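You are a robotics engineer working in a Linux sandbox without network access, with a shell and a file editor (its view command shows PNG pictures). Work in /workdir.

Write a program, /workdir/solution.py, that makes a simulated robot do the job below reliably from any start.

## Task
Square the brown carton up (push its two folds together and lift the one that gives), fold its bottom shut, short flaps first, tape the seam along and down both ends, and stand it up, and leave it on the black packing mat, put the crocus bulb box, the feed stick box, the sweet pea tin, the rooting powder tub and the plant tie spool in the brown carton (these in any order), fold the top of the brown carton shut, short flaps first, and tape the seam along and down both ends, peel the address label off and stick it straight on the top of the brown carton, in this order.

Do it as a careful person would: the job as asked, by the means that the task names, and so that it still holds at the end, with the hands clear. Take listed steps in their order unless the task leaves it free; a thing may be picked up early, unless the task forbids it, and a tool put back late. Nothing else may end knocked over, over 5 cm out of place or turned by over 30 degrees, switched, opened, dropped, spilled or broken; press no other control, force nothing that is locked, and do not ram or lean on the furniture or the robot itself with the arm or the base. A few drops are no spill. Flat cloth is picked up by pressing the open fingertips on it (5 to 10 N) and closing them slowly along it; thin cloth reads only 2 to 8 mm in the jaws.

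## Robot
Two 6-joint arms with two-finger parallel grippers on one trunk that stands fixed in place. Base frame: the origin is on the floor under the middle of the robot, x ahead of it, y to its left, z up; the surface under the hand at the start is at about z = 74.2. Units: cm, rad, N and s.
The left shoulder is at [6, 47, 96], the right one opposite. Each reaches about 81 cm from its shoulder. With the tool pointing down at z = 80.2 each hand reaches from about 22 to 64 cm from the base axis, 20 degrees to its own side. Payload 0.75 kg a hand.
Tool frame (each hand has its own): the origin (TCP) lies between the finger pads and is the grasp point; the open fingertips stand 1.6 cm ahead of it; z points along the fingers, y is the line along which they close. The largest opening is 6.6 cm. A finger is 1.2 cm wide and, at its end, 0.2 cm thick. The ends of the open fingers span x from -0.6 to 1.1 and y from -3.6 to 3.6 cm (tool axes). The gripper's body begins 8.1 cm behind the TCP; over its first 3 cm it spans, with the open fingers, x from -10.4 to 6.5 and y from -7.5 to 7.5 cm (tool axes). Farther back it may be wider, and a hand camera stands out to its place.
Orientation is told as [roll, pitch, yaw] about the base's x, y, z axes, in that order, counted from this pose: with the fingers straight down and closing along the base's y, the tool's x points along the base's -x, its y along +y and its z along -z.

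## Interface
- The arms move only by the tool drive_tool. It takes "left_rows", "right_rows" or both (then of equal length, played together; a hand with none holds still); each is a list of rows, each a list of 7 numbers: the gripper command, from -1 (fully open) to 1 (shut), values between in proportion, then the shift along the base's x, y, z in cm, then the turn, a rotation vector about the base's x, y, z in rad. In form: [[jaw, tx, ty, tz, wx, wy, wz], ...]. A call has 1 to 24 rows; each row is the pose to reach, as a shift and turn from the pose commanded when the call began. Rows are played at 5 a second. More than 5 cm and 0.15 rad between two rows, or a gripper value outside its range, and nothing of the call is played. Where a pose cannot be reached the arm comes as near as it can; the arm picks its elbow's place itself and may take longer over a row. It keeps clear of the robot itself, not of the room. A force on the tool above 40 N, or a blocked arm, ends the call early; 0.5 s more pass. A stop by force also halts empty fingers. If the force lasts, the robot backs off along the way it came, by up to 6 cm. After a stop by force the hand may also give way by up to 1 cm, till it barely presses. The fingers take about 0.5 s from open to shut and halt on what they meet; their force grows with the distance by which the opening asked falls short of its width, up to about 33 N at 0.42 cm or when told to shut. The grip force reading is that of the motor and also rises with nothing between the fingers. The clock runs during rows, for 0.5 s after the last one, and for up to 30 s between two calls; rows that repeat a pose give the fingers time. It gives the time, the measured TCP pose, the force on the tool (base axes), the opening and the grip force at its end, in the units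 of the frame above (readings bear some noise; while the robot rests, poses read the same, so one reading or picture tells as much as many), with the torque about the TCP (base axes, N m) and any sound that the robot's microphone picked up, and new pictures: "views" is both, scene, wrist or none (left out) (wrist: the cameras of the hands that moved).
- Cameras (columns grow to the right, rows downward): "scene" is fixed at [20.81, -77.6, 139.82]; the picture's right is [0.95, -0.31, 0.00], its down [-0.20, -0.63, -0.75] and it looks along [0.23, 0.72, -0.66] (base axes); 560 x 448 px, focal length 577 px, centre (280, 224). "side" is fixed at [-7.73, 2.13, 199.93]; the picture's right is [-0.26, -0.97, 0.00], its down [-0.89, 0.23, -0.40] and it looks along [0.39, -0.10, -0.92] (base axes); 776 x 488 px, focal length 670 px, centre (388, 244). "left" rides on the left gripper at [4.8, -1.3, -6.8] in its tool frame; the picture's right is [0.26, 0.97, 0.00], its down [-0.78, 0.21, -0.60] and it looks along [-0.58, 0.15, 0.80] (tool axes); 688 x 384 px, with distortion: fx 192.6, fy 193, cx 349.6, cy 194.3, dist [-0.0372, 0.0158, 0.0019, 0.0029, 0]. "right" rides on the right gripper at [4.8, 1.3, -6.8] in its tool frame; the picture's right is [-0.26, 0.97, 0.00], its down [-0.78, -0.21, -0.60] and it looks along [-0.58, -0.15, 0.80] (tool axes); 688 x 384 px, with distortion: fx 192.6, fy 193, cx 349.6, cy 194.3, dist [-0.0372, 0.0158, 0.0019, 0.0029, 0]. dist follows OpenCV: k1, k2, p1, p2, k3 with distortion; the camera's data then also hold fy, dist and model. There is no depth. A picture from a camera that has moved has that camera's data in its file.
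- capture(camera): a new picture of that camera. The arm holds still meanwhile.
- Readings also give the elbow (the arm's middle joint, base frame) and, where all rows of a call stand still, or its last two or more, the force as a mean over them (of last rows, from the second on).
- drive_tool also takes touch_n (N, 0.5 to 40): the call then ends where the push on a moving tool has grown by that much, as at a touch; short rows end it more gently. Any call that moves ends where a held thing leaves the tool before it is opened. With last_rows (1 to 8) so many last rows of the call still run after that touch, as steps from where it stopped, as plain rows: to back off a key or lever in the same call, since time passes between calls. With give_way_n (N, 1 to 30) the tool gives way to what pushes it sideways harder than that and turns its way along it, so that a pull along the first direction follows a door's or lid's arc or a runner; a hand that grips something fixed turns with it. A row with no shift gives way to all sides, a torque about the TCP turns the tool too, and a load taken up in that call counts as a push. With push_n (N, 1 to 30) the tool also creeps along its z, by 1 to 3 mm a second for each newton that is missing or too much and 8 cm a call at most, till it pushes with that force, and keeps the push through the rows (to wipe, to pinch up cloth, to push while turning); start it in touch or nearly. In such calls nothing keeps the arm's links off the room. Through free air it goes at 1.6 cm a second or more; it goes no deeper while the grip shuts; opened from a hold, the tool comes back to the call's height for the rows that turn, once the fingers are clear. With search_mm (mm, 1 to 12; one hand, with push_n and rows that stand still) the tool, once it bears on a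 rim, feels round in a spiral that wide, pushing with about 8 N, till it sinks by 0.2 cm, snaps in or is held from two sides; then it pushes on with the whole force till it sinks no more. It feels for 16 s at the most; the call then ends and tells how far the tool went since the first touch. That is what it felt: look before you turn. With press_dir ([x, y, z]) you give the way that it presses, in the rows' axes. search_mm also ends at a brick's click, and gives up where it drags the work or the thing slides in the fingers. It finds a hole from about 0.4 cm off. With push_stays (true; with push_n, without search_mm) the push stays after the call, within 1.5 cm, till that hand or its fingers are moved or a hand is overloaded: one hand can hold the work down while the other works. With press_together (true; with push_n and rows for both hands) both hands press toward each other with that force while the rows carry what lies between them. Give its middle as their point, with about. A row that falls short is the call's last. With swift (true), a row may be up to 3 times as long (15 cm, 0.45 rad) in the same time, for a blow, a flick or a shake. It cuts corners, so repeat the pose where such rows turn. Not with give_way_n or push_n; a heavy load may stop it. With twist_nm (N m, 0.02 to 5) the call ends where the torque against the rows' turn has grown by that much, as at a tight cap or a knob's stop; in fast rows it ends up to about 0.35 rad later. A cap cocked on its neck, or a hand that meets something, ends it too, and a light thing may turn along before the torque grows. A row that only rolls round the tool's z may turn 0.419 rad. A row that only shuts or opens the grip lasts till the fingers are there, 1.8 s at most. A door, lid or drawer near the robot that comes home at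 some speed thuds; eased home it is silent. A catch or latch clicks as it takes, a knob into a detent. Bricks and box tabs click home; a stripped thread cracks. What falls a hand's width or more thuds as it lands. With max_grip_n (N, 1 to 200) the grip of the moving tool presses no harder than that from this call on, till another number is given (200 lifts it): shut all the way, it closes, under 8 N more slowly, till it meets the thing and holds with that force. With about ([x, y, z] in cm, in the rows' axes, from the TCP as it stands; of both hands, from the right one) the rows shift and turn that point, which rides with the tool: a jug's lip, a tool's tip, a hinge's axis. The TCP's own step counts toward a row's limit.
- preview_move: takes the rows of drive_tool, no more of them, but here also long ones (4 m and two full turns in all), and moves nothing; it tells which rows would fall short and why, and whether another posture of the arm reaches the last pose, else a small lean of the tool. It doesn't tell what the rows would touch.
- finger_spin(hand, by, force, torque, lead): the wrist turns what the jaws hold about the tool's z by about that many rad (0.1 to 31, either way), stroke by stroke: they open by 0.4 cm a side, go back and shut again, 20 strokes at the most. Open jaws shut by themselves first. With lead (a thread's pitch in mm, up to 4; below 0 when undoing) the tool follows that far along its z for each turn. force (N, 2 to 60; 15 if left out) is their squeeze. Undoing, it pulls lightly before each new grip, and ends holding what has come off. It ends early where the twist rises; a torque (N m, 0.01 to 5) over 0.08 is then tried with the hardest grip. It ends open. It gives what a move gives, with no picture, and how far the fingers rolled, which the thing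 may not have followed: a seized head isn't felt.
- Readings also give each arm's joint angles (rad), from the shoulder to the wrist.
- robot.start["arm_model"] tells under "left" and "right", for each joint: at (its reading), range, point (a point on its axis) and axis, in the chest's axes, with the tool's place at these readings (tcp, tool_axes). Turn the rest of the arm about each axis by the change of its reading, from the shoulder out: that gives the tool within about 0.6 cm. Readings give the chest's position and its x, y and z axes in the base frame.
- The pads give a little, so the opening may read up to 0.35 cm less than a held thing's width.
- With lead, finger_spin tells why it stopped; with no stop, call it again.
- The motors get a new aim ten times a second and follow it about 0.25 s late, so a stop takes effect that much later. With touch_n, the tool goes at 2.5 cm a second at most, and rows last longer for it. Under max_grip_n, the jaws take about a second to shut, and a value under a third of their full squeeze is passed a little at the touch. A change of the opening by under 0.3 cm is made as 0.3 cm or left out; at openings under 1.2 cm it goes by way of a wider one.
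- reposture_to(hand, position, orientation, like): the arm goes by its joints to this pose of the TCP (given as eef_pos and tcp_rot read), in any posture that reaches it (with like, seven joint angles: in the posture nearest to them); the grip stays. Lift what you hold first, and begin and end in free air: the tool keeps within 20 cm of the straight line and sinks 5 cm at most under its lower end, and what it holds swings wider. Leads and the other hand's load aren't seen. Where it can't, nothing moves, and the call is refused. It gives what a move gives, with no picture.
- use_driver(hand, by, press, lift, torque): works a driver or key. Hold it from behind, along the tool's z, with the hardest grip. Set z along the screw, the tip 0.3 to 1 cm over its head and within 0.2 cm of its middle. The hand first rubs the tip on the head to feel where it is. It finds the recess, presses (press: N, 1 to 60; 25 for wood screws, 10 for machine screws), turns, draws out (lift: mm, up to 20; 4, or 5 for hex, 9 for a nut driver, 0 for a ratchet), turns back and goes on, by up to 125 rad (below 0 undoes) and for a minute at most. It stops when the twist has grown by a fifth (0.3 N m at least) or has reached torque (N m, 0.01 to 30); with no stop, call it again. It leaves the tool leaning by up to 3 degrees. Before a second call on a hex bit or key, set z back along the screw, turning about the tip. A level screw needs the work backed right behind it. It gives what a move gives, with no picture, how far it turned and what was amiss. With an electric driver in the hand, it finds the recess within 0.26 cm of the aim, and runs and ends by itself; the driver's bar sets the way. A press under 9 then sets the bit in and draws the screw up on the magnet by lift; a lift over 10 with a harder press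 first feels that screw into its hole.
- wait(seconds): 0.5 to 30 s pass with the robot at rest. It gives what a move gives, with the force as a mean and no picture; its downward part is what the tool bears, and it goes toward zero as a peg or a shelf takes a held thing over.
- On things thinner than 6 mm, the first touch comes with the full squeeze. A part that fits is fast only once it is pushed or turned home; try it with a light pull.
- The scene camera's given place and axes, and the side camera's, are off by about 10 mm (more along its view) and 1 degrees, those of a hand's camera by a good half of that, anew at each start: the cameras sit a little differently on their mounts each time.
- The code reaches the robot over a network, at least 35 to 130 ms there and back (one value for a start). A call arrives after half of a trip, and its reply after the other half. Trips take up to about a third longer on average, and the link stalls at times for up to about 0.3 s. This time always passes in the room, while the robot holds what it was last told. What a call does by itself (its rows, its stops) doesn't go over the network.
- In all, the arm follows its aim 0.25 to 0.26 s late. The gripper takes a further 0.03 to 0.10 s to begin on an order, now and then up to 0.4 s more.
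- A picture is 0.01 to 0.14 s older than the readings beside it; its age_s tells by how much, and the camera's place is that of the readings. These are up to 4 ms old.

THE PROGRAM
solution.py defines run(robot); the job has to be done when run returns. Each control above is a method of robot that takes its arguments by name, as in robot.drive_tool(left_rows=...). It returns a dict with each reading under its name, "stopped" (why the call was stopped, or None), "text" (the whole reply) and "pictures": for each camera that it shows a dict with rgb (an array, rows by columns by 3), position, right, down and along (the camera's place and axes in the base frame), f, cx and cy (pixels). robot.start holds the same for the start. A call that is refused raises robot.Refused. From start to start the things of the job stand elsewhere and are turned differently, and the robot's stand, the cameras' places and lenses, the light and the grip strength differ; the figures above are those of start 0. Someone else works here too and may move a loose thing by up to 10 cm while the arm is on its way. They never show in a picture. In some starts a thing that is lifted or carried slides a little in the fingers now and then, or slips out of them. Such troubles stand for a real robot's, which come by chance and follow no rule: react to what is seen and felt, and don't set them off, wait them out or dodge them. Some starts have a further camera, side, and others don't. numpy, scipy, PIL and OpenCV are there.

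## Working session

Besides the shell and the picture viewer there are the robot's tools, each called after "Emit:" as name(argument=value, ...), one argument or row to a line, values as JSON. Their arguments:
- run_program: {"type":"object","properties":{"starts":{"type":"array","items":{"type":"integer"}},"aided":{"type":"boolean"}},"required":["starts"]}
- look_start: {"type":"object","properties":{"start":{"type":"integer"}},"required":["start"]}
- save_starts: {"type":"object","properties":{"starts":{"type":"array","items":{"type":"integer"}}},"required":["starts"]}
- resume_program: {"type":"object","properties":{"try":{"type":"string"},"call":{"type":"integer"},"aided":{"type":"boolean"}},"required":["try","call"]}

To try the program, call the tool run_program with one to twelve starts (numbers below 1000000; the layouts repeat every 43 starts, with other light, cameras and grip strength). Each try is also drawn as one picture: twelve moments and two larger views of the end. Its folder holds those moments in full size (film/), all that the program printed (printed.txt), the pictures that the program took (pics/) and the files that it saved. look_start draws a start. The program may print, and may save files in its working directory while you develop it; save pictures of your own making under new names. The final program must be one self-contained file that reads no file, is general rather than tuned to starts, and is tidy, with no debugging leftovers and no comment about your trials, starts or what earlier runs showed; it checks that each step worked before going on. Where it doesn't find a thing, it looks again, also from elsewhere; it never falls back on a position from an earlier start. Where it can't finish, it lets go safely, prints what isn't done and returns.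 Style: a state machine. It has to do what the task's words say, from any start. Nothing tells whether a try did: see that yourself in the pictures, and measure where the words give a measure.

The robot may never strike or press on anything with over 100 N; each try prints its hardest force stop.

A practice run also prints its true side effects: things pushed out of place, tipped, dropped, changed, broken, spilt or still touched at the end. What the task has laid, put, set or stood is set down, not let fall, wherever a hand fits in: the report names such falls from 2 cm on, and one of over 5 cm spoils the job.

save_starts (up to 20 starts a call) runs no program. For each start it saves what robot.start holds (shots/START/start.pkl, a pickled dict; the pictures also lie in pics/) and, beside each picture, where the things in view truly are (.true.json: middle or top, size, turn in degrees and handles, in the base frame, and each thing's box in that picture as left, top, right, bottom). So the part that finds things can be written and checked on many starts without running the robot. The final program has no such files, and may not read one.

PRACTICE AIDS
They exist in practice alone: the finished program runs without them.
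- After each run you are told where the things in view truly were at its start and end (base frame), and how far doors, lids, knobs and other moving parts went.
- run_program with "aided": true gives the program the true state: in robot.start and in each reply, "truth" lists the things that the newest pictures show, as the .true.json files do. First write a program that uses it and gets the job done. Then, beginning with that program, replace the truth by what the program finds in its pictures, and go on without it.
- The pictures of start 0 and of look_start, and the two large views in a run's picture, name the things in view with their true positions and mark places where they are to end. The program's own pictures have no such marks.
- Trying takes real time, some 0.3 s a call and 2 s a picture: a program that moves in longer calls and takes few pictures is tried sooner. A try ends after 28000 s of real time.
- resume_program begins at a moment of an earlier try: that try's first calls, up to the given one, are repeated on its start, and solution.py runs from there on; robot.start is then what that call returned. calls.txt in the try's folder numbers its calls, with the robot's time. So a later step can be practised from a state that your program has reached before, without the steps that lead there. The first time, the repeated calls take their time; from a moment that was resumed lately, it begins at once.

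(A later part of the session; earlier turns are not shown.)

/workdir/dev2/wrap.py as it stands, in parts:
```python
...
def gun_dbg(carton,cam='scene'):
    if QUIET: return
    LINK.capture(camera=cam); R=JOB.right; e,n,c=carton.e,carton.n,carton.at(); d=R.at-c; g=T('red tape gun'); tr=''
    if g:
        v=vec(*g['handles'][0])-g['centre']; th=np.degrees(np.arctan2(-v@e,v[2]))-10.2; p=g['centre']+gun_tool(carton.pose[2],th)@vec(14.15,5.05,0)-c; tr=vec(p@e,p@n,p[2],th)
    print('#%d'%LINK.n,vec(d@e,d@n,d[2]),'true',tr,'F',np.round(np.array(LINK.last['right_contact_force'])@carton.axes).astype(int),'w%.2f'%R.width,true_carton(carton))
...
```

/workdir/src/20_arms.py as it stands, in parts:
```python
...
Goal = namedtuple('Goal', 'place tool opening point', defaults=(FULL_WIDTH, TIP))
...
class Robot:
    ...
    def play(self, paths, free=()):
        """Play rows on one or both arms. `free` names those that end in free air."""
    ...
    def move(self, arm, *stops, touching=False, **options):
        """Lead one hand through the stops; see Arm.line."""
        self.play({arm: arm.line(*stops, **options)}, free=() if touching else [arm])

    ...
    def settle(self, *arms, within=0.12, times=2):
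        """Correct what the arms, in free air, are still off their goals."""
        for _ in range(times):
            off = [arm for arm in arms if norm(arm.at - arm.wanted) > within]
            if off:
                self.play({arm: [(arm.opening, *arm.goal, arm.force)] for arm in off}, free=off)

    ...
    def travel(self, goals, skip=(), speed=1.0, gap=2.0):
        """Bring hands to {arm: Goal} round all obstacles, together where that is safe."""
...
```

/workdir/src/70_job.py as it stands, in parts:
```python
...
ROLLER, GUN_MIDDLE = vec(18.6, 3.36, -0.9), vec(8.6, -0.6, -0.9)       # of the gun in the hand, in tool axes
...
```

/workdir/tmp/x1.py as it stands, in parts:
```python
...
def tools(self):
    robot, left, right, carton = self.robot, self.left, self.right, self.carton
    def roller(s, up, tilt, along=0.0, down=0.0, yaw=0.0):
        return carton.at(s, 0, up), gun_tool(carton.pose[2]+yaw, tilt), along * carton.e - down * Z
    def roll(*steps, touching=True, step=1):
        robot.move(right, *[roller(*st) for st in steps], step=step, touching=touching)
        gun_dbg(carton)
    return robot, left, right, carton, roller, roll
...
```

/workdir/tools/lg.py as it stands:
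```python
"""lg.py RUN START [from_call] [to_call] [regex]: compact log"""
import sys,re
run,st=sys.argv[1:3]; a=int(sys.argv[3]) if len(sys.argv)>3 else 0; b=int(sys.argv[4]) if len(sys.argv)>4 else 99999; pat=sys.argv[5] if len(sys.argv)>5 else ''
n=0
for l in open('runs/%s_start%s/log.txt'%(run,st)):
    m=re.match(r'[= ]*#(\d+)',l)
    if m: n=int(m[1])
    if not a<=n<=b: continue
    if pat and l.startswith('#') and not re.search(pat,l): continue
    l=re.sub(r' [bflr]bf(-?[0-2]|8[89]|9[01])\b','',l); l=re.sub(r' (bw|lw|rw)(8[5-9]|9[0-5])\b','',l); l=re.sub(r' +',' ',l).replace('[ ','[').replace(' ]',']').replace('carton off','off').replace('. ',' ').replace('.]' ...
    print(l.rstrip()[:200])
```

Emit:
resume_program(
  try="111_start81",
  call=181,
  aided=true,
)

```text
start 81: the program ran to its end; ended at 358 s after 33 calls; force stops 0; side effects: sw gun is still touched; picture: runs/114_start81/film.png
truly, at the start (base frame, cm): brown carton middle [38.5, 0.5, 74.4], turned -90.0 degrees; black packing mat top [38.5, -7.0, 74.2], turned 90.0 degrees; crocus bulb box middle [42.2, 19.1, 76.1], turned 167.0 degrees; brown carton inside top [34.0, 0.5, 82.0], turned -90.0 degrees; feed stick box middle [40.1, 32.0, 75.2], turned 94.0 degrees; sweet pea tin middle [56.8, 1.0, 75.2], turned -118.0 degrees; rooting powder tub middle [51.4, 30.5, 76.0], turned -148.0 degrees; plant tie spool middle [54.8, 9.7, 76.2], turned -179.0 degrees; address label middle [61.5, -17.0, 81.5], turned -90.0 degrees; hanging planter middle [57.0, 41.0, 121.1], turned 90.0 degrees; brown carton back bottom flap middle [29.6, -14.5, 75.3], turned to 0.0 degrees (shut 90.0, open 0.0); brown carton back wall middle [38.5, -14.5, 75.3], turned to 178.0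 degrees (shut 90.0, open 0.0); brown carton left wall middle [38.5, 4.0, 75.0], turned to 2.0 degrees (shut 90.0, open 0.0); brown carton left top flap middle [47.0, 4.0, 75.0], turned to 0.0 degrees (shut 90.0, open 0.0); brown carton front bottom flap middle [29.6, 0.5, 74.4], turned to 0.0 degrees (shut 90.0, open 0.0); brown carton left bottom flap middle [30.0, 4.0, 75.0], turned to 0.0 degrees (shut 90.0, open 0.0)
truly, at the end (base frame, cm): brown carton middle [41.8, -8.4, 86.8], turned 141.0 degrees; crocus bulb box middle [42.3, 19.3, 76.1], turned 166.0 degrees; brown carton inside top [36.9, -14.3, 91.3], turned 141.0 degrees; feed stick box middle [40.1, 32.0, 75.2], turned 94.0 degrees; sweet pea tin middle [29.6, 27.4, 75.1], turned -39.0 degrees; rooting powder tub middle [51.4, 30.5, 76.0], turned -148.0 degrees; plant tie spool middle [54.8, 9.7, 76.2], turned -179.0 degrees; address label middle [61.5, -17.0, 81.5], turned -90.0 degrees; red tape gun middle [47.9, -24.5, 117.3], turned 155.0 degrees; brown carton right wall middle [28.5, -7.5, 86.8], turned to 92.4 degrees (shut 90.0, open 0.0); brown carton right bottom flap middle [31.6, -9.7, 91.4], turned to 92.4 degrees (shut 90.0, open 0.0); brown carton right top flap middle [28.6, -7.5, 78.4], turned to 1.0 degrees (shut 90.0, open 0.0); brown carton front bottom flap middle [39.4, -11.3, 91.9], turned to 90.3 degrees (shut 90.0, open 0.0); brown carton back bottom flap middle [35.0, -17.7, 91.9], turned to 90.0 degrees (shut 90.0, open 0.0); brown carton back wall middle [32.6, -20.7, 86.8], turned to 87.6 degrees (shut 90.0, open 0.0); brown carton front top flap middle [41.7, -8.4, 78.0], turned to 1.6 degrees (shut 90.0, open 0.0)
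truly, parts that move: brown carton back bottom flap turns from 90 (shut) to 0 (open) degrees: 0 at the start, 0 to 90.2 on the way, 90 at the end; brown carton back wall turns from 90 (shut) to 0 (open) degrees: 178 at the start, 87.6 to 178 on the way, 87.6 at the end; brown carton left wall turns from 90 (shut) to 0 (open) degrees: 2 at the start, 2 to 92.4 on the way, 92.4 at the end; brown carton left top flap turns from 90 (shut) to 0 (open) degrees: 0 at the start, 0 to 0 on the way, 0 at the end; brown carton front bottom flap turns from 90 (shut) to 0 (open) degrees: 0 at the start, 0 to 90.3 on the way, 90.3 at the end; brown carton left bottom flap turns from 90 (shut) to 0 (open) degrees: 0 at the start, 0 to 91.6 on the way, 91.6 at the end; brown carton right bottom flap turns from 90 (shut) to 0 (open) degrees: 92.5 at the start, 92.4 to 92.5 on the way, 92.4 at the end; brown carton right wall turns from 90 (shut) to 0 (open) degrees: 92.4 at the start, 92.4 to 92.4 on the way, 92.4 at the end
09:15:10 end #214 t358 real 28
```

```bash
cd /workdir && python3 tools/lg.py 114 81
```

```text
== #181 t320 r0 x_b
 #182 heard rip
#183 [-12.3 0.2 1.6] true [-11.6 -0.5 1.5 31.3] F [4 -4 4] w2.08 off [-0.9 -0.6 1.3]
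#185 [-14 -0.5 -0.2] true [-13.6 -0.7 -0.4 34.9] F [6 -5 -4] w2.05 off [-0.9 -0.6 1.3]
#187 [-14 -0.2 -0] true [-13.6 -0.6 0.1 69] F [6 -5 -2] w2.05 off [-0.9 -0.6 1.3]
 #188 heard rip
#189 [-12.8 -0.3 -0.5] true [-13 -0.8 -1.5 67] F [-10 4 -7] w2.16 off [-0.8 -0.7 1.3]
#191 [-12.6 -0.1 -2.3] true [-13.1 -0.9 -3.4 65.8] F [-4 1 0] w2.16 off [-0.8 -0.7 1.3]
#193 [-12.5 -0.1 -4.4] true [-13.1 -1 -5.7 65.1] F [-3 0 0] w2.18 off [-0.8 -0.7 1.3]
#195 [-12.1 -0.1 -4.5] true [-13 -1.1 -6.3 63.8] F [-4 0 -1] w2.24 off [-0.8 -0.7 1.3]
#197 [-11.5 -0.2 -6.1] true [-12.9 -1.5 -8.2 64] F [-2 0 -1] w2.26 off [-0.8 -0.7 1.3]
#199 [-11.3 0 -6.2] true [-12.7 -1.5 -8.3 63.9] F [-4 -1 -2] w2.29 off [-0.8 -0.7 1.3]
 #200 heard snap
#201 [-11.2 0 -7.9] true [-12.7 -1.5 -10.1 63.9] F [-1 -5 0] w2.29 off [-0.8 -0.7 1.3]
#203 [-11.3 -0.2 -9] true [-13.5 -1.7 -10.9 49] F [-8 5 -10] w2.29 off [-0.8 -0.7 1.3]
#205 [-12.5 0 -8.9] true [-14.9 -2.1 -10.2 34.6] F [-11 3 -6] w2.29 off [0.2 -0.3 3.3]
#207 [-15.5 -0.1 -9.3] true [-17.3 -0.7 -10.5 27.8] F [4 -4 -3] w2.24 off [0.1 -0.5 3.3]
#209 [-17.9 -0.1 4.4] true [-19.7 -0.6 3.6 17.7] F [-2 0 -9] w2.21 off [0.2 -0.4 3.3]
== #211 t350 r23 x_look
end #214 t358 real 28
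```

View /workdir/runs/114_start81/ends.png

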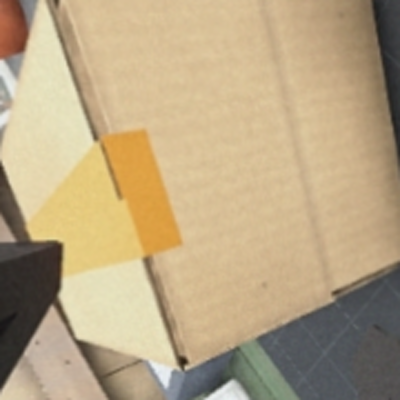

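```bash
cd /workdir && cat > tmp/x2.py <<'E'
STEPS=[(-12.3,1.4,30,0,6),(-13.4,1.0,36,0,5),(-13.9,0.8,68),(-12.6,0.8,68,9,0),(-12.6,-1,68,10),(-12.6,-2.5,68,10),(-12.6,-4.5,68,10),(-12.6,-5,58,6),(-12.5,-5.4,49,5),(-12.5,-5.8,44,4),(-12.5,-6.2,39,4),(-15.5,-6.2,34)]
E
./mk -r 111_start81 x_b ARMS=r tmp/x1.py tmp/x2.py
```

```text
111_start81 181; 
```

Emit:
resume_program(
  try="111_start81",
  call=181,
  aided=true,
)

```text
start 81: the program ran to its end; ended at 357 s after 31 calls; force stops 0; side effects: sw gun is still touched; picture: runs/115_start81/film.png
truly, at the start (base frame, cm): brown carton middle [38.5, 0.5, 74.4], turned -90.0 degrees; black packing mat top [38.5, -7.0, 74.2], turned 90.0 degrees; crocus bulb box middle [42.2, 19.1, 76.1], turned 167.0 degrees; brown carton inside top [34.0, 0.5, 82.0], turned -90.0 degrees; feed stick box middle [40.1, 32.0, 75.2], turned 94.0 degrees; sweet pea tin middle [56.8, 1.0, 75.2], turned -118.0 degrees; rooting powder tub middle [51.4, 30.5, 76.0], turned -148.0 degrees; plant tie spool middle [54.8, 9.7, 76.2], turned -179.0 degrees; address label middle [61.5, -17.0, 81.5], turned -90.0 degrees; hanging planter middle [57.0, 41.0, 121.1], turned 90.0 degrees; brown carton back bottom flap middle [29.6, -14.5, 75.3], turned to 0.0 degrees (shut 90.0, open 0.0); brown carton back wall middle [38.5, -14.5, 75.3], turned to 178.0 degrees (shut 90.0, open 0.0); brown carton left wall middle [38.5, 4.0, 75.0], turned to 2.0 degrees (shut 90.0, open 0.0); brown carton left top flap middle [47.0, 4.0, 75.0], turned to 0.0 degrees (shut 90.0, open 0.0); brown carton front bottom flap middle [29.6, 0.5, 74.4], turned to 0.0 degrees (shut 90.0, open 0.0); brown carton left bottom flap middle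 [30.0, 4.0, 75.0], turned to 0.0 degrees (shut 90.0, open 0.0)
truly, at the end (base frame, cm): brown carton middle [42.2, -7.9, 86.8], turned 141.0 degrees; crocus bulb box middle [42.3, 19.3, 76.1], turned 166.0 degrees; brown carton inside top [37.4, -13.8, 91.3], turned 141.0 degrees; feed stick box middle [40.1, 32.0, 75.2], turned 94.0 degrees; sweet pea tin middle [29.6, 27.4, 75.1], turned -39.0 degrees; rooting powder tub middle [51.4, 30.5, 76.0], turned -148.0 degrees; plant tie spool middle [54.8, 9.7, 76.2], turned -179.0 degrees; address label middle [61.5, -17.0, 81.5], turned -90.0 degrees; red tape gun middle [48.0, -24.4, 116.7], turned 48.0 degrees; brown carton right wall middle [28.9, -7.1, 86.8], turned to 92.4 degrees (shut 90.0, open 0.0); brown carton right bottom flap middle [32.0, -9.3, 91.3], turned to 92.4 degrees (shut 90.0, open 0.0); brown carton right top flap middle [28.9, -7.1, 78.3], turned to -0.0 degrees (shut 90.0, open 0.0); brown carton front bottom flap middle [39.8, -10.8, 91.8], turned to 90.4 degrees (shut 90.0, open 0.0); brown carton back bottom flap middle [35.5, -17.3, 91.9], turned to 90.2 degrees (shut 90.0, open 0.0); brown carton back wall middle [33.1, -20.3, 86.8], turned to 87.6 degrees (shut 90.0, open 0.0); brown carton front top flap middle [41.9, -8.3, 77.9], turned to 8.1 degrees (shut 90.0, open 0.0)
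truly, parts that move: brown carton back bottom flap turns from 90 (shut) to 0 (open) degrees: 0 at the start, 0 to 90.3 on the way, 90.2 at the end; brown carton back wall turns from 90 (shut) to 0 (open) degrees: 178 at the start, 87.6 to 178 on the way, 87.6 at the end; brown carton left wall turns from 90 (shut) to 0 (open) degrees: 2 at the start, 2 to 92.4 on the way, 92.4 at the end; brown carton left top flap turns from 90 (shut) to 0 (open) degrees: 0 at the start, 0 to 0 on the way, 0 at the end; brown carton front bottom flap turns from 90 (shut) to 0 (open) degrees: 0 at the start, 0 to 90.4 on the way, 90.4 at the end; brown carton left bottom flap turns from 90 (shut) to 0 (open) degrees: 0 at the start, 0 to 91.6 on the way, 91.6 at the end; brown carton right bottom flap turns from 90 (shut) to 0 (open) degrees: 92.5 at the start, 92.4 to 92.5 on the way, 92.4 at the end; brown carton right wall turns from 90 (shut) to 0 (open) degrees: 92.4 at the start, 92.4 to 92.4 on the way, 92.4 at the end
09:16:55 end #212 t356 real 31
```

```bash
cd /workdir && python3 tools/lg.py 115 81
```

```text
== #181 t320 r0 x_b
 #182 heard rip
#183 [-12.3 0.2 1.6] true [-11.6 -0.5 1.5 31.3] F [4 -4 4] w2.08 off [-0.9 -0.6 1.3]
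#185 [-14 -0.5 -0.2] true [-13.6 -0.7 -0.4 34.9] F [6 -5 -4] w2.05 off [-0.9 -0.6 1.3]
#187 [-14 -0.1 0.6] true [-13.6 -0.6 0.8 68.2] F [7 -5 -2] w2.05 off [-0.9 -0.6 1.3]
#189 [-12.1 0 1.3] true [-11.9 -0.6 0.7 68.9] F [-13 4 -5] w2.11 off [-0.1 -0.8 3.3]
#191 [-10.3 0.3 1] true [-10.3 -1 1.3 74.2] F [-8 2 6] w2.11 off [0.2 -1 3.3]
#193 [-10.6 0.5 0.5] true [-10.4 -1.1 1.2 76.7] F [-8 0 9] w2.11 off [0.1 -0.7 3.3]
#195 [-11.3 0.6 -1.1] true [-10.5 -1.1 1.2 82.2] F [-11 -2 10] w2.18 off [0.1 -0.5 3.3]
#197 [-12.5 0.6 -1.9] true [-10.7 -1.5 0.9 74.4] F [-13 0 6] w2.29 off [0.2 -0.2 3.3]
#199 [-13.2 0.9 -1.7] true [-10.6 -1.6 1.1 66.4] F [-14 1 10] w2.34 off [0.1 0.3 3.3]
#201 [-13.8 1.2 -1.7] true [-10.7 -1.6 0.9 61.5] F [-14 1 13] w2.37 off [0.1 0.8 3.3]
#203 [-14.1 1.4 -1.6] true [-10.6 -1.5 0.9 56.8] F [-16 2 17] w2.39 off [0.1 1.1 3.3]
 #204 heard snap
#205 [-16.3 0.3 -5.8] true [-18.5 -0.7 -7.5 25.4] F [-1 1 0] w2.26 off [0 1.6 3.3]
#207 [-18 0 4.4] true [-19.5 -0.2 3.1 17.5] F [-2 1 -8] w2.16 off [0 1.6 3.3]
== #209 t349 r25 x_look
end #212 t356 real 31
```

View /workdir/runs/115_start81/ends.png

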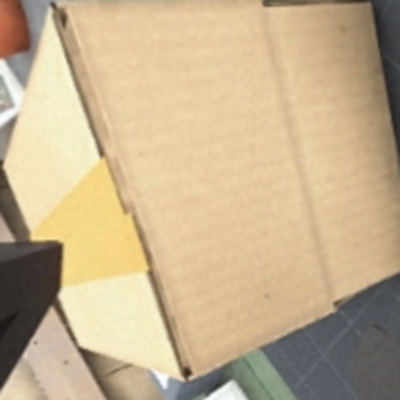

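```bash
cd /workdir && cat > tmp/x2.py <<'E'
STEPS=[(-12.3,1.4,30,0,6),(-13.4,1.0,36,0,5),(-13.9,-0.2,68),(-12.6,-0.2,68,7,0),(-12.6,-1,68,9),(-12.6,-2.5,68,9),(-12.6,-4.5,68,9),(-12.6,-5,58,6),(-12.5,-5.4,49,5),(-12.5,-5.8,44,4),(-12.5,-6.2,39,4),(-15.5,-6.2,34)]
E
./mk -r 111_start81 x_b ARMS=r tmp/x1.py tmp/x2.py
```

```text
111_start81 181; 
```

Emit:
resume_program(
  try="111_start81",
  call=181,
  aided=true,
)

```text
start 81: the program ran to its end; ended at 356 s after 31 calls; force stops 0; side effects: sw gun is still touched; picture: runs/116_start81/film.png
truly, at the start (base frame, cm): brown carton middle [38.5, 0.5, 74.4], turned -90.0 degrees; black packing mat top [38.5, -7.0, 74.2], turned 90.0 degrees; crocus bulb box middle [42.2, 19.1, 76.1], turned 167.0 degrees; brown carton inside top [34.0, 0.5, 82.0], turned -90.0 degrees; feed stick box middle [40.1, 32.0, 75.2], turned 94.0 degrees; sweet pea tin middle [56.8, 1.0, 75.2], turned -118.0 degrees; rooting powder tub middle [51.4, 30.5, 76.0], turned -148.0 degrees; plant tie spool middle [54.8, 9.7, 76.2], turned -179.0 degrees; address label middle [61.5, -17.0, 81.5], turned -90.0 degrees; hanging planter middle [57.0, 41.0, 121.1], turned 90.0 degrees; brown carton back bottom flap middle [29.6, -14.5, 75.3], turned to 0.0 degrees (shut 90.0, open 0.0); brown carton back wall middle [38.5, -14.5, 75.3], turned to 178.0 degrees (shut 90.0, open 0.0); brown carton left wall middle [38.5, 4.0, 75.0], turned to 2.0 degrees (shut 90.0, open 0.0); brown carton left top flap middle [47.0, 4.0, 75.0], turned to 0.0 degrees (shut 90.0, open 0.0); brown carton front bottom flap middle [29.6, 0.5, 74.4], turned to 0.0 degrees (shut 90.0, open 0.0); brown carton left bottom flap middle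 [30.0, 4.0, 75.0], turned to 0.0 degrees (shut 90.0, open 0.0)
truly, at the end (base frame, cm): brown carton middle [41.2, -7.8, 86.8], turned 139.0 degrees; crocus bulb box middle [42.3, 19.3, 76.1], turned 166.0 degrees; brown carton inside top [36.2, -13.6, 91.3], turned 139.0 degrees; feed stick box middle [40.1, 32.0, 75.2], turned 94.0 degrees; sweet pea tin middle [29.6, 27.4, 75.1], turned -39.0 degrees; rooting powder tub middle [51.4, 30.5, 76.0], turned -148.0 degrees; plant tie spool middle [54.8, 9.7, 76.2], turned -179.0 degrees; address label middle [61.5, -17.0, 81.5], turned -90.0 degrees; red tape gun middle [47.8, -24.6, 117.1], turned -122.0 degrees; brown carton right wall middle [27.9, -6.5, 86.8], turned to 92.4 degrees (shut 90.0, open 0.0); brown carton right bottom flap middle [30.9, -8.9, 91.4], turned to 92.4 degrees (shut 90.0, open 0.0); brown carton right top flap middle [28.0, -6.5, 78.4], turned to -0.0 degrees (shut 90.0, open 0.0); brown carton front bottom flap middle [38.7, -10.7, 91.9], turned to 90.3 degrees (shut 90.0, open 0.0); brown carton back bottom flap middle [34.1, -17.0, 91.9], turned to 90.0 degrees (shut 90.0, open 0.0); brown carton back wall middle [31.6, -19.8, 86.8], turned to 87.6 degrees (shut 90.0, open 0.0); brown carton front top flap middle [41.1, -7.9, 78.0], turned to 2.0 degrees (shut 90.0, open 0.0)
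truly, parts that move: brown carton back bottom flap turns from 90 (shut) to 0 (open) degrees: 0 at the start, 0 to 90.2 on the way, 90 at the end; brown carton back wall turns from 90 (shut) to 0 (open) degrees: 178 at the start, 87.6 to 178 on the way, 87.6 at the end; brown carton left wall turns from 90 (shut) to 0 (open) degrees: 2 at the start, 2 to 92.4 on the way, 92.4 at the end; brown carton left top flap turns from 90 (shut) to 0 (open) degrees: 0 at the start, 0 to 0 on the way, 0 at the end; brown carton front bottom flap turns from 90 (shut) to 0 (open) degrees: 0 at the start, 0 to 90.3 on the way, 90.3 at the end; brown carton left bottom flap turns from 90 (shut) to 0 (open) degrees: 0 at the start, 0 to 91.6 on the way, 91.6 at the end; brown carton right bottom flap turns from 90 (shut) to 0 (open) degrees: 92.5 at the start, 92.4 to 92.5 on the way, 92.4 at the end; brown carton right wall turns from 90 (shut) to 0 (open) degrees: 92.4 at the start, 92.4 to 92.4 on the way, 92.4 at the end
09:18:02 end #212 t356 real 31
```

```bash
cd /workdir && python3 tools/lg.py 116 81
```

```text
== #181 t320 r0 x_b
 #182 heard rip
#183 [-12.3 0.2 1.6] true [-11.6 -0.5 1.5 31.3] F [4 -4 4] w2.08 off [-0.9 -0.6 1.3]
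#185 [-14 -0.6 -0.2] true [-13.6 -0.8 -0.4 34.9] F [5 -5 -4] w2.05 off [-0.9 -0.6 1.3]
#187 [-14 -0.1 -0.4] true [-13.6 -0.6 -0.2 68.2] F [6 -5 -2] w2.05 off [-0.9 -0.6 1.3]
 #188 heard rip
#189 [-11.4 -0.1 -0.4] true [-13.1 -1.2 -3.3 60.5] F [-10 3 -8] w2.34 off [-0.9 -0.6 1.3]
#191 [-11.2 0 -0.4] true [-13.2 -1.3 -3.5 59.7] F [-6 1 -1] w2.34 off [-0.9 -0.6 1.3]
#193 [-11.1 -0.1 -1.9] true [-13.1 -1.4 -5.1 59.9] F [-6 0 0] w2.37 off [-0.9 -0.6 1.3]
#195 [-11 -0.2 -3.9] true [-13.2 -1.3 -7.3 59] F [-6 0 0] w2.39 off [-0.9 -0.6 1.3]
#197 [-10.4 -0.1 -5.1] true [-13.1 -1.1 -8.1 49.7] F [-6 5 -8] w2.39 off [-0.9 -0.6 1.3]
#199 [-11 -0.1 -5.3] true [-13.9 -1.3 -7.7 41.5] F [-7 5 -8] w2.39 off [-0.9 -0.6 1.3]
#201 [-11.6 0 -5.6] true [-14.7 -1.5 -7.8 36] F [-8 4 -6] w2.39 off [-0.9 -0.6 1.3]
#203 [-12.2 0.1 -5.7] true [-15.5 -1.6 -7.6 30.7] F [-10 5 -4] w2.39 off [-0.9 -0.6 1.3]
#205 [-15.6 -0.1 -6.2] true [-17.9 -1 -7.7 25.7] F [4 -6 -3] w2.26 off [-0.9 -0.6 1.3]
 #206 heard snap
#207 [-18 0 4.5] true [-19.4 -0.6 3.5 18.1] F [-3 3 -7] w2.16 off [-0.9 -0.6 1.3]
== #209 t348 r26 x_look
end #212 t356 real 31
```

View /workdir/runs/116_start81/ends.png

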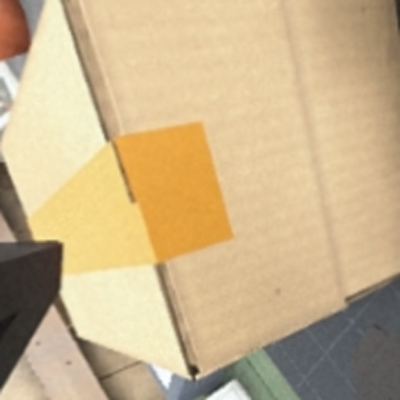

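```bash
cd /workdir && cat > tmp/x2.py <<'E'
STEPS=[(-12.3,1.4,30,0,6),(-13.4,1.0,36,0,5),(-13.9,-0.6,81),(-12.6,-0.6,81,6,0),(-12.6,-2.5,81,6),(-12.6,-4.5,81,6),(-12.6,-6.5,81,6),(-12.6,-6.5,58,6),(-12.5,-6.5,49,5),(-12.5,-6.5,44,4),(-12.5,-6.5,39,4),(-15.5,-6.2,34)]
E
./mk -r 111_start81 x_b ARMS=r tmp/x1.py tmp/x2.py; grep -n "def hand_balls" -A14 src/30_routes.py
```

```text
111_start81 181; 32:def hand_balls(opening):
33-    """Balls (x, y, z, radius) that cover the hand, in tool axes."""
34-    finger = FINGER_BALLS + [0, opening / 2, 0, 0]
35-    return np.vstack([finger, finger * [1, -1, 1, 1], BODY_BALLS])
36-
37-
38-def arm_balls(linkage, q, hand):
39-    """Balls that cover the hand and the arm at joint angles q."""
40-    p, tool, _, (shoulder, _, elbow, wrist, _, _) = linkage.chain(q)
41-    shares = np.linspace(0, 1, 7)[1:, None]
42-    links = np.vstack([wrist + (elbow - wrist) * shares, elbow + (shoulder - elbow) * shares[:4]])
43-    return np.vstack([np.c_[p + hand[:, :3] @ tool.T, hand[:, 3]], np.c_[links, np.full(len(links), 3.6)]])
44-
45-
46-def ball_gap(a, b):
```

Emit:
resume_program(
  try="111_start81",
  call=181,
  aided=true,
)

```text
start 81: the program ran to its end; ended at 357 s after 31 calls; force stops 0; side effects: sw gun is still touched; picture: runs/117_start81/film.png
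truly, at the start (base frame, cm): brown carton middle [38.5, 0.5, 74.4], turned -90.0 degrees; black packing mat top [38.5, -7.0, 74.2], turned 90.0 degrees; crocus bulb box middle [42.2, 19.1, 76.1], turned 167.0 degrees; brown carton inside top [34.0, 0.5, 82.0], turned -90.0 degrees; feed stick box middle [40.1, 32.0, 75.2], turned 94.0 degrees; sweet pea tin middle [56.8, 1.0, 75.2], turned -118.0 degrees; rooting powder tub middle [51.4, 30.5, 76.0], turned -148.0 degrees; plant tie spool middle [54.8, 9.7, 76.2], turned -179.0 degrees; address label middle [61.5, -17.0, 81.5], turned -90.0 degrees; hanging planter middle [57.0, 41.0, 121.1], turned 90.0 degrees; brown carton back bottom flap middle [29.6, -14.5, 75.3], turned to 0.0 degrees (shut 90.0, open 0.0); brown carton back wall middle [38.5, -14.5, 75.3], turned to 178.0 degrees (shut 90.0, open 0.0); brown carton left wall middle [38.5, 4.0, 75.0], turned to 2.0 degrees (shut 90.0, open 0.0); brown carton left top flap middle [47.0, 4.0, 75.0], turned to 0.0 degrees (shut 90.0, open 0.0); brown carton front bottom flap middle [29.6, 0.5, 74.4], turned to 0.0 degrees (shut 90.0, open 0.0); brown carton left bottom flap middle [30.0, 4.0, 75.0], turned to 0.0 degrees (shut 90.0, open 0.0)
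truly, at the end (base frame, cm): brown carton middle [41.3, -8.0, 86.8], turned 140.0 degrees; crocus bulb box middle [42.3, 19.3, 76.1], turned 166.0 degrees; brown carton inside top [36.3, -13.9, 91.3], turned 140.0 degrees; feed stick box middle [40.1, 32.0, 75.2], turned 94.0 degrees; sweet pea tin middle [29.6, 27.4, 75.1], turned -39.0 degrees; rooting powder tub middle [51.4, 30.5, 76.0], turned -148.0 degrees; plant tie spool middle [54.8, 9.7, 76.2], turned -179.0 degrees; address label middle [61.5, -17.0, 81.5], turned -90.0 degrees; red tape gun middle [47.7, -24.5, 117.3], turned 174.0 degrees; brown carton right wall middle [28.0, -6.9, 86.8], turned to 92.4 degrees (shut 90.0, open 0.0); brown carton right bottom flap middle [31.0, -9.2, 91.4], turned to 92.4 degrees (shut 90.0, open 0.0); brown carton right top flap middle [28.0, -6.9, 78.4], turned to -0.0 degrees (shut 90.0, open 0.0); brown carton front bottom flap middle [38.8, -10.9, 91.9], turned to 90.3 degrees (shut 90.0, open 0.0); brown carton back bottom flap middle [34.3, -17.2, 91.9], turned to 90.0 degrees (shut 90.0, open 0.0); brown carton back wall middle [31.9, -20.2, 86.8], turned to 87.6 degrees (shut 90.0, open 0.0); brown carton front top flap middle [41.2, -8.1, 78.0], turned to 1.9 degrees (shut 90.0, open 0.0)
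truly, parts that move: brown carton back bottom flap turns from 90 (shut) to 0 (open) degrees: 0 at the start, 0 to 90.2 on the way, 90 at the end; brown carton back wall turns from 90 (shut) to 0 (open) degrees: 178 at the start, 87.6 to 178 on the way, 87.6 at the end; brown carton left wall turns from 90 (shut) to 0 (open) degrees: 2 at the start, 2 to 92.4 on the way, 92.4 at the end; brown carton left top flap turns from 90 (shut) to 0 (open) degrees: 0 at the start, 0 to 0 on the way, 0 at the end; brown carton front bottom flap turns from 90 (shut) to 0 (open) degrees: 0 at the start, 0 to 90.3 on the way, 90.3 at the end; brown carton left bottom flap turns from 90 (shut) to 0 (open) degrees: 0 at the start, 0 to 91.6 on the way, 91.6 at the end; brown carton right bottom flap turns from 90 (shut) to 0 (open) degrees: 92.5 at the start, 92.4 to 92.5 on the way, 92.4 at the end; brown carton right wall turns from 90 (shut) to 0 (open) degrees: 92.4 at the start, 92.4 to 92.4 on the way, 92.4 at the end
09:21:23 end #212 t357 real 30
```

```bash
cd /workdir && python3 tools/lg.py 117 81
```

```text
== #181 t320 r0 x_b
 #182 heard rip
#183 [-12.3 0.2 1.6] true [-11.6 -0.5 1.5 31.3] F [4 -4 4] w2.08 off [-0.9 -0.6 1.3]
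#185 [-14 -0.6 -0.2] true [-13.6 -0.8 -0.4 34.9] F [5 -5 -4] w2.05 off [-0.9 -0.6 1.3]
#187 [-14 -0.1 -0.6] true [-13.6 -0.5 -0.3 81.6] F [7 -5 -1] w2.05 off [-0.9 -0.6 1.3]
 #188 heard rip
#189 [-12.7 -0.1 -1] true [-12.8 -1.4 -1.6 80.4] F [-13 4 -8] w2.16 off [-0.6 -0.6 2.3]
#191 [-12.5 -0.2 -2.1] true [-12.6 -1.4 -2.7 80.4] F [-6 -1 0] w2.13 off [-0.6 -0.7 2.3]
#193 [-12.5 -0.1 -4] true [-12.7 -1.3 -4.8 79.8] F [-2 -5 1] w2.13 off [-0.6 -0.7 2.3]
#195 [-12.5 0 -6] true [-12.7 -1.2 -6.8 79.8] F [-2 -5 1] w2.13 off [-0.6 -0.7 2.3]
#197 [-10.9 -0.1 -6.6] true [-12.5 -1.4 -8.3 54.7] F [-8 4 -9] w2.26 off [-0.6 -0.7 2.3]
#199 [-11.2 -0.1 -6.5] true [-13.1 -1.7 -8 45.5] F [-8 4 -8] w2.26 off [-0.6 -0.7 2.3]
#201 [-11.8 -0.1 -6.4] true [-13.7 -1.8 -7.7 40.4] F [-10 5 -7] w2.26 off [-0.6 -0.7 2.3]
#203 [-12.3 0 -6.2] true [-14.4 -1.8 -7.4 35.1] F [-9 4 -5] w2.26 off [-0.6 -0.7 2.3]
#205 [-15.5 0 -6.4] true [-17.1 -0.7 -7.5 28.5] F [3 -3 -6] w2.21 off [-0.6 -0.7 2.3]
#207 [-17.9 0 4.5] true [-19.7 -0.6 3.6 17.7] F [0 0 -7] w2.21 off [-0.6 -0.7 2.3]
 #208 heard snap
== #209 t350 r25 x_look
end #212 t357 real 30
```

View /workdir/runs/117_start81/ends.png

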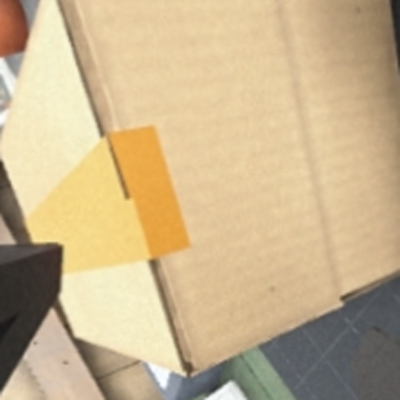

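```bash
cd /workdir && cat > tmp/x2.py <<'E'
STEPS=[(-12.3,1.4,30,0,6),(-13.4,1.0,36,0,5),(-14.3,-0.6,70),(-14.3,-2.5,70),(-14.3,-4.5,70),(-14.3,-0.4,70),(-12.6,-0.4,70,4),(-14,-1,70),(-14,-2.3,70),(-12.6,-2.3,70,4),(-14,-3,70),(-14,-4.2,70),(-12.6,-4.2,70,4),(-14,-5,70),(-14,-6,70),(-12.6,-6,70,4),(-15.5,-6.2,50)]
E
./mk -r 111_start81 x_b ARMS=r tmp/x1.py tmp/x2.py
```

```text
111_start81 181; 
```

Emit:
resume_program(
  try="111_start81",
  call=181,
  aided=true,
)

```text
start 81: the program ran to its end; ended at 363 s after 42 calls; force stops 0; side effects: sw gun is still touched; picture: runs/118_start81/film.png
truly, at the start (base frame, cm): brown carton middle [38.5, 0.5, 74.4], turned -90.0 degrees; black packing mat top [38.5, -7.0, 74.2], turned 90.0 degrees; crocus bulb box middle [42.2, 19.1, 76.1], turned 167.0 degrees; brown carton inside top [34.0, 0.5, 82.0], turned -90.0 degrees; feed stick box middle [40.1, 32.0, 75.2], turned 94.0 degrees; sweet pea tin middle [56.8, 1.0, 75.2], turned -118.0 degrees; rooting powder tub middle [51.4, 30.5, 76.0], turned -148.0 degrees; plant tie spool middle [54.8, 9.7, 76.2], turned -179.0 degrees; address label middle [61.5, -17.0, 81.5], turned -90.0 degrees; hanging planter middle [57.0, 41.0, 121.1], turned 90.0 degrees; brown carton back bottom flap middle [29.6, -14.5, 75.3], turned to 0.0 degrees (shut 90.0, open 0.0); brown carton back wall middle [38.5, -14.5, 75.3], turned to 178.0 degrees (shut 90.0, open 0.0); brown carton left wall middle [38.5, 4.0, 75.0], turned to 2.0 degrees (shut 90.0, open 0.0); brown carton left top flap middle [47.0, 4.0, 75.0], turned to 0.0 degrees (shut 90.0, open 0.0); brown carton front bottom flap middle [29.6, 0.5, 74.4], turned to 0.0 degrees (shut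 90.0, open 0.0); brown carton left bottom flap middle [30.0, 4.0, 75.0], turned to 0.0 degrees (shut 90.0, open 0.0)
truly, at the end (base frame, cm): brown carton middle [41.3, -8.0, 86.8], turned 140.0 degrees; crocus bulb box middle [42.3, 19.3, 76.1], turned 166.0 degrees; brown carton inside top [36.3, -13.8, 91.3], turned 140.0 degrees; feed stick box middle [40.1, 32.0, 75.2], turned 94.0 degrees; sweet pea tin middle [29.6, 27.4, 75.1], turned -39.0 degrees; rooting powder tub middle [51.4, 30.5, 76.0], turned -148.0 degrees; plant tie spool middle [54.8, 9.7, 76.2], turned -179.0 degrees; address label middle [61.5, -17.0, 81.5], turned -90.0 degrees; red tape gun middle [47.9, -24.5, 117.3], turned 157.0 degrees; brown carton right wall middle [28.1, -6.8, 86.8], turned to 92.4 degrees (shut 90.0, open 0.0); brown carton right bottom flap middle [31.1, -9.1, 91.4], turned to 92.4 degrees (shut 90.0, open 0.0); brown carton right top flap middle [28.1, -6.8, 78.4], turned to -0.0 degrees (shut 90.0, open 0.0); brown carton front bottom flap middle [38.8, -10.9, 91.9], turned to 90.3 degrees (shut 90.0, open 0.0); brown carton back bottom flap middle [34.3, -17.2, 91.9], turned to 90.0 degrees (shut 90.0, open 0.0); brown carton back wall middle [31.9, -20.1, 86.8], turned to 87.6 degrees (shut 90.0, open 0.0); brown carton front top flap middle [41.2, -8.1, 78.0], turned to 1.9 degrees (shut 90.0, open 0.0)
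truly, parts that move: brown carton back bottom flap turns from 90 (shut) to 0 (open) degrees: 0 at the start, 0 to 90.2 on the way, 90 at the end; brown carton back wall turns from 90 (shut) to 0 (open) degrees: 178 at the start, 87.6 to 178 on the way, 87.6 at the end; brown carton left wall turns from 90 (shut) to 0 (open) degrees: 2 at the start, 2 to 92.4 on the way, 92.4 at the end; brown carton left top flap turns from 90 (shut) to 0 (open) degrees: 0 at the start, 0 to 0 on the way, 0 at the end; brown carton front bottom flap turns from 90 (shut) to 0 (open) degrees: 0 at the start, 0 to 90.3 on the way, 90.3 at the end; brown carton left bottom flap turns from 90 (shut) to 0 (open) degrees: 0 at the start, 0 to 91.6 on the way, 91.6 at the end; brown carton right bottom flap turns from 90 (shut) to 0 (open) degrees: 92.5 at the start, 92.4 to 92.5 on the way, 92.4 at the end; brown carton right wall turns from 90 (shut) to 0 (open) degrees: 92.4 at the start, 92.4 to 92.4 on the way, 92.4 at the end
09:23:07 end #223 t363 real 32
```

```bash
cd /workdir && python3 tools/lg.py 118 81
```

```text
== #181 t320 r0 x_b
 #182 heard rip
#183 [-12.3 0.2 1.6] true [-11.6 -0.5 1.5 31.3] F [4 -4 4] w2.08 off [-0.9 -0.6 1.3]
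#185 [-14 -0.5 -0.2] true [-13.6 -0.7 -0.4 34.9] F [6 -5 -4] w2.05 off [-0.9 -0.6 1.3]
#187 [-14.3 -0.1 -0.7] true [-14 -0.5 -0.6 70.1] F [7 -5 -2] w2.05 off [-0.9 -0.6 1.3]
#189 [-14.3 -0.1 -2.6] true [-14 -0.5 -2.6 70.2] F [-1 0 0] w2.05 off [-0.9 -0.6 1.3]
#191 [-14.2 -0.2 -4.5] true [-13.9 -0.5 -4.3 70.7] F [0 1 -1] w2.05 off [-0.9 -0.6 1.3]
#193 [-14.3 -0.1 -1.2] true [-14 -0.5 -1 70.7] F [0 0 -9] w2.05 off [-0.9 -0.6 1.3]
 #194 heard rip
#195 [-12.5 -0.2 -0.8] true [-13.1 -0.8 -2.5 65.8] F [-10 5 -8] w2.21 off [-0.8 -0.7 1.3]
#197 [-14 -0.1 -1.1] true [-14.7 -0.8 -2.7 64.5] F [4 -5 -2] w2.21 off [-0.8 -0.7 1.3]
#199 [-14 -0.2 -2.4] true [-14.7 -0.8 -4 64.6] F [-1 1 -1] w2.21 off [-0.8 -0.7 1.3]
 #200 heard rip
#201 [-12.2 -0.1 -2.7] true [-12.8 -0.8 -4.4 65.8] F [-10 5 -9] w2.24 off [-0.8 -0.7 1.3]
#203 [-14 -0.1 -2.9] true [-14.9 -0.9 -4.8 63.9] F [5 -4 -2] w2.24 off [-0.8 -0.7 1.3]
#205 [-14.2 0 -4.2] true [-15 -0.8 -5.8 64] F [-1 1 -1] w2.24 off [-0.8 -0.7 1.3]
#207 [-12 -0.1 -4.7] true [-12.8 -0.8 -6.6 65] F [-8 5 -9] w2.26 off [-0.8 -0.6 1.3]
#209 [-14 -0.2 -5] true [-15 -1 -7 63.3] F [5 -5 0] w2.26 off [-0.8 -0.6 1.3]
#211 [-14.2 0 -5.9] true [-15.1 -1 -7.8 63.1] F [3 -3 0] w2.26 off [-0.8 -0.6 1.3]
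#213 [-11.7 -0.1 -6.5] true [-12.7 -0.8 -8.6 64.4] F [-10 6 -10] w2.26 off [-0.6 -0.7 2.3]
#215 [-15.2 -0.2 -6.9] true [-17 -1 -8.7 42.9] F [-5 4 -9] w2.26 off [-0.6 -0.7 2.3]
 #216 heard snap
#218 [-17.9 0.1 4.4] true [-20.1 -0.7 3.5 16.2] F [-1 0 -9] w2.26 off [-0.6 -0.7 2.3]
== #220 t356 r28 x_look
end #223 t363 real 32
```

View /workdir/runs/118_start81/ends.png

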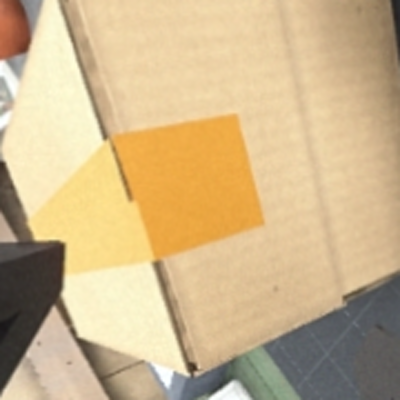

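```bash
cd /workdir && python3 - <<'E'
import cv2,numpy as np
a=cv2.imread('runs/111_start81/ends.png'); b=cv2.imread('runs/110_start81/ends.png')
cv2.imwrite('tmp/a.png',np.hstack([a,b]))
E
python3 tools/lg.py 109 81; python3 tools/lg.py 108 81
```

```text
== #167 t292 r0 x_start
trial -34 4 0
#173 [12.2 -0.2 -5.7] true [12 -0.5 -6.6 -33.9] F [10 5 -8] w2.08 off [-0.9 -0.6 1.3]
#175 [12 -0.1 -0.8] true [12.2 -0.4 -2.1 -32.4] F [3 0 -10] w2.08 off [-0.9 -0.6 1.3]
trial -42 4 0
#179 [12 0 -5.9] true [12 -0.4 -7.2 -40.6] F [9 5 -10] w2.08 off [-0.9 -0.6 1.3]
#181 [12 0 -0.9] true [12.1 -0.3 -2.3 -40.2] F [2 0 -9] w2.08 off [-0.9 -0.6 1.3]
trial -50 4 0
#185 [12.1 0 -5.8] true [11.9 -0.3 -7.2 -48.5] F [10 6 -10] w2.08 off [-0.9 -0.6 1.3]
#187 [12 -0.1 -0.9] true [11.9 -0.3 -2.4 -47.9] F [2 0 -10] w2.11 off [-1 -0.7 1.3]
trial -58 4 0
#193 [12.3 -0.2 -5.9] true [12 -0.6 -7.5 -55.2] F [11 4 -9] w2.11 off [-1 -0.7 1.3]
 #194 heard rip
#195 [12.3 -0.2 -1.2] true [12 -0.6 -2.8 -55.2] F [4 -1 -9] w2.11 off [-1 -0.7 1.3]
end #195 t316 real 22
== #167 t292 r0 x_start
trial -10 4 3
#173 [11.9 -0.2 -5.7] true [12 -0.1 -6.5 -10.6] F [8 5 -7] w2.08 off [-0.9 -0.6 1.3]
#175 [11.7 -0.1 -0.8] true [12 0 -1.7 -10.6] F [3 0 -10] w2.08 off [-0.9 -0.6 1.3]
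trial -10 4 -3
#180 [11.7 0.1 -5.7] true [12.2 -0.7 -6.7 -9.3] F [7 6 -6] w2.08 off [-0.9 -0.6 1.3]
#182 [11.4 0.2 -0.7] true [11.9 -0.5 -1.7 -9.7] F [3 1 -9] w2.08 off [-0.9 -0.6 1.3]
trial -18 4 0
#186 [11.7 0 -5.7] true [11.9 -0.2 -6.8 -18.1] F [8 5 -9] w2.08 off [-0.9 -0.6 1.3]
#188 [11.5 0 -0.7] true [11.9 -0.2 -1.9 -17.7] F [3 0 -10] w2.08 off [-0.9 -0.6 1.3]
trial -26 4 0
#194 [11.8 0 -5.1] true [11.9 -0.2 -6.3 -25.1] F [9 6 -8] w2.08 off [-0.9 -0.6 1.3]
#196 [11.7 0 -0.4] true [11.8 -0.1 -1.5 -25.2] F [2 0 -10] w2.08 off [-0.9 -0.6 1.3]
trial -10 7 0
#202 [10.9 0 -5.3] true [12 0 -6.7 -8.7] F [9 6 -8] w2.13 off [-0.9 -0.6 1.3]
#204 [10.4 0.1 -0.4] true [11.9 0.1 -2.1 -8.3] F [3 -1 -10] w2.16 off [-1 -0.7 1.3]
trial -10 10 0
#210 [9.7 0.1 -5.1] true [11.9 0.4 -7.2 -6.8] F [9 6 -7] w2.26 off [-1 -0.7 1.3]
#212 [9.3 0.3 -0.2] true [11.8 0.6 -2.6 -6.4] F [4 0 -10] w2.29 off [-1 -0.7 1.3]
end #213 t331 real 28
```

View /workdir/tmp/a.png

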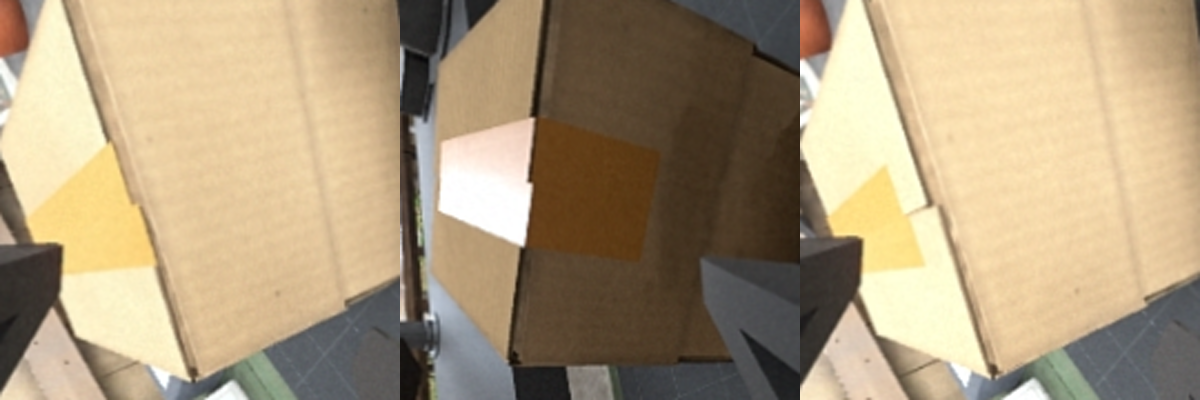

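```bash
cd /workdir && cat >> tmp/x1.py <<'E'
def x_dab(self):
    robot, left, right, carton, roller, roll = tools(self)
    robot.travel({right: Goal(*roller(15, -3.8, -10)[:2], 0, ROLLER)})
    for tilt,f in TRIALS:
        print('trial',tilt,f); robot.sounds=''
        robot.move(right,roller(14,-3.6,tilt)); robot.settle(right)
        p,t,F=roller(12.6,-3.6,tilt,-f)
        robot.play({right:[(0,p-t@ROLLER,t,F)]}); gun_dbg(carton)
        if 'rip' in robot.sounds: break
    return 'done'
E
cat > tmp/x2.py <<'E'
TRIALS=[(-10,5),(-20,5),(-30,5),(-38,5),(-45,5),(-50,5),(-55,5)]
E
./mk -r 107_start81 x_tape FIRST=x_dab ARMS=r tmp/x1.py tmp/x2.py
```

```text
107_start81 167; 
```

Emit:
resume_program(
  try="107_start81",
  call=167,
  aided=true,
)

```text
start 81: the program ran to its end; ended at 297 s after 6 calls; force stops 0; side effects: sw carton back bottom is still touched; sw carton front bottom is still touched; sw gun is still touched; picture: runs/119_start81/film.png
truly, at the start (base frame, cm): brown carton middle [38.5, 0.5, 74.4], turned -90.0 degrees; black packing mat top [38.5, -7.0, 74.2], turned 90.0 degrees; crocus bulb box middle [42.2, 19.1, 76.1], turned 167.0 degrees; brown carton inside top [34.0, 0.5, 82.0], turned -90.0 degrees; feed stick box middle [40.1, 32.0, 75.2], turned 94.0 degrees; sweet pea tin middle [56.8, 1.0, 75.2], turned -118.0 degrees; rooting powder tub middle [51.4, 30.5, 76.0], turned -148.0 degrees; plant tie spool middle [54.8, 9.7, 76.2], turned -179.0 degrees; address label middle [61.5, -17.0, 81.5], turned -90.0 degrees; hanging planter middle [57.0, 41.0, 121.1], turned 90.0 degrees; brown carton back bottom flap middle [29.6, -14.5, 75.3], turned to 0.0 degrees (shut 90.0, open 0.0); brown carton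 back wall middle [38.5, -14.5, 75.3], turned to 178.0 degrees (shut 90.0, open 0.0); brown carton left wall middle [38.5, 4.0, 75.0], turned to 2.0 degrees (shut 90.0, open 0.0); brown carton left top flap middle [47.0, 4.0, 75.0], turned to 0.0 degrees (shut 90.0, open 0.0); brown carton front bottom flap middle [29.6, 0.5, 74.4], turned to 0.0 degrees (shut 90.0, open 0.0); brown carton left bottom flap middle [30.0, 4.0, 75.0], turned to 0.0 degrees (shut 90.0, open 0.0)
truly, at the end (base frame, cm): brown carton middle [41.2, -7.8, 86.8], turned 139.0 degrees; crocus bulb box middle [42.3, 19.3, 76.1], turned 166.0 degrees; brown carton inside top [36.1, -13.6, 91.3], turned 139.0 degrees; feed stick box middle [40.1, 32.0, 75.2], turned 94.0 degrees; sweet pea tin middle [29.6, 27.4, 75.1], turned -39.0 degrees; rooting powder tub middle [51.4, 30.5, 76.0], turned -148.0 degrees; plant tie spool middle [54.8, 9.7, 76.2], turned -179.0 degrees; address label middle [61.5, -17.0, 81.5], turned -90.0 degrees; brown carton right bottom flap middle [30.9, -8.9, 91.3], turned to 92.5 degrees (shut 90.0, open 0.0); brown carton right wall middle [27.9, -6.5, 86.8], turned to 92.4 degrees (shut 90.0, open 0.0); red tape gun middle [51.4, -27.1, 100.3], turned 130.0 degrees; brown carton front bottom flap middle [38.7, -10.7, 92.0], turned to 89.2 degrees (shut 90.0, open 0.0); brown carton back bottom flap middle [34.1, -17.0, 91.9], turned to 90.4 degrees (shut 90.0, open 0.0); brown carton back wall middle [31.6, -19.8, 86.8], turned to 87.6 degrees (shut 90.0, open 0.0); brown carton left bottom flap middle [41.8, -18.8, 91.4], turned to 91.8 degrees (shut 90.0, open 0.0); brown carton right top flap middle [27.9, -6.5, 78.3], turned to -0.0 degrees (shut 90.0, open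 0.0)
truly, parts that move: brown carton back bottom flap turns from 90 (shut) to 0 (open) degrees: 0 at the start, 0 to 90.4 on the way, 90.4 at the end; brown carton back wall turns from 90 (shut) to 0 (open) degrees: 178 at the start, 87.6 to 178 on the way, 87.6 at the end; brown carton left wall turns from 90 (shut) to 0 (open) degrees: 2 at the start, 2 to 2 on the way, 2 at the end; brown carton left top flap turns from 90 (shut) to 0 (open) degrees: 0 at the start, 0 to 0 on the way, 0 at the end; brown carton front bottom flap turns from 90 (shut) to 0 (open) degrees: 0 at the start, 0 to 89.2 on the way, 89.2 at the end; brown carton left bottom flap turns from 90 (shut) to 0 (open) degrees: 0 at the start, 0 to 91.8 on the way, 91.8 at the end; brown carton right bottom flap turns from 90 (shut) to 0 (open) degrees: 92.5 at the start, 92.5 to 92.5 on the way, 92.5 at the end; brown carton right wall turns from 90 (shut) to 0 (open) degrees: 92.4 at the start, 92.4 to 92.4 on the way, 92.4 at the end
09:25:11 trial -10 5
 end #173 t297 real 4
```

```bash
cd /workdir && python3 tools/lg.py 119 81
```

```text
== #167 t292 r0 x_dab
trial -10 5
 #172 heard rip
#173 [11.5 0.1 -3.6] true [12.2 -0.4 -4.7 -9.2] F [9 6 -6] w2.08 off [-0.9 -0.6 1.3]
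end #173 t297 real 4
```

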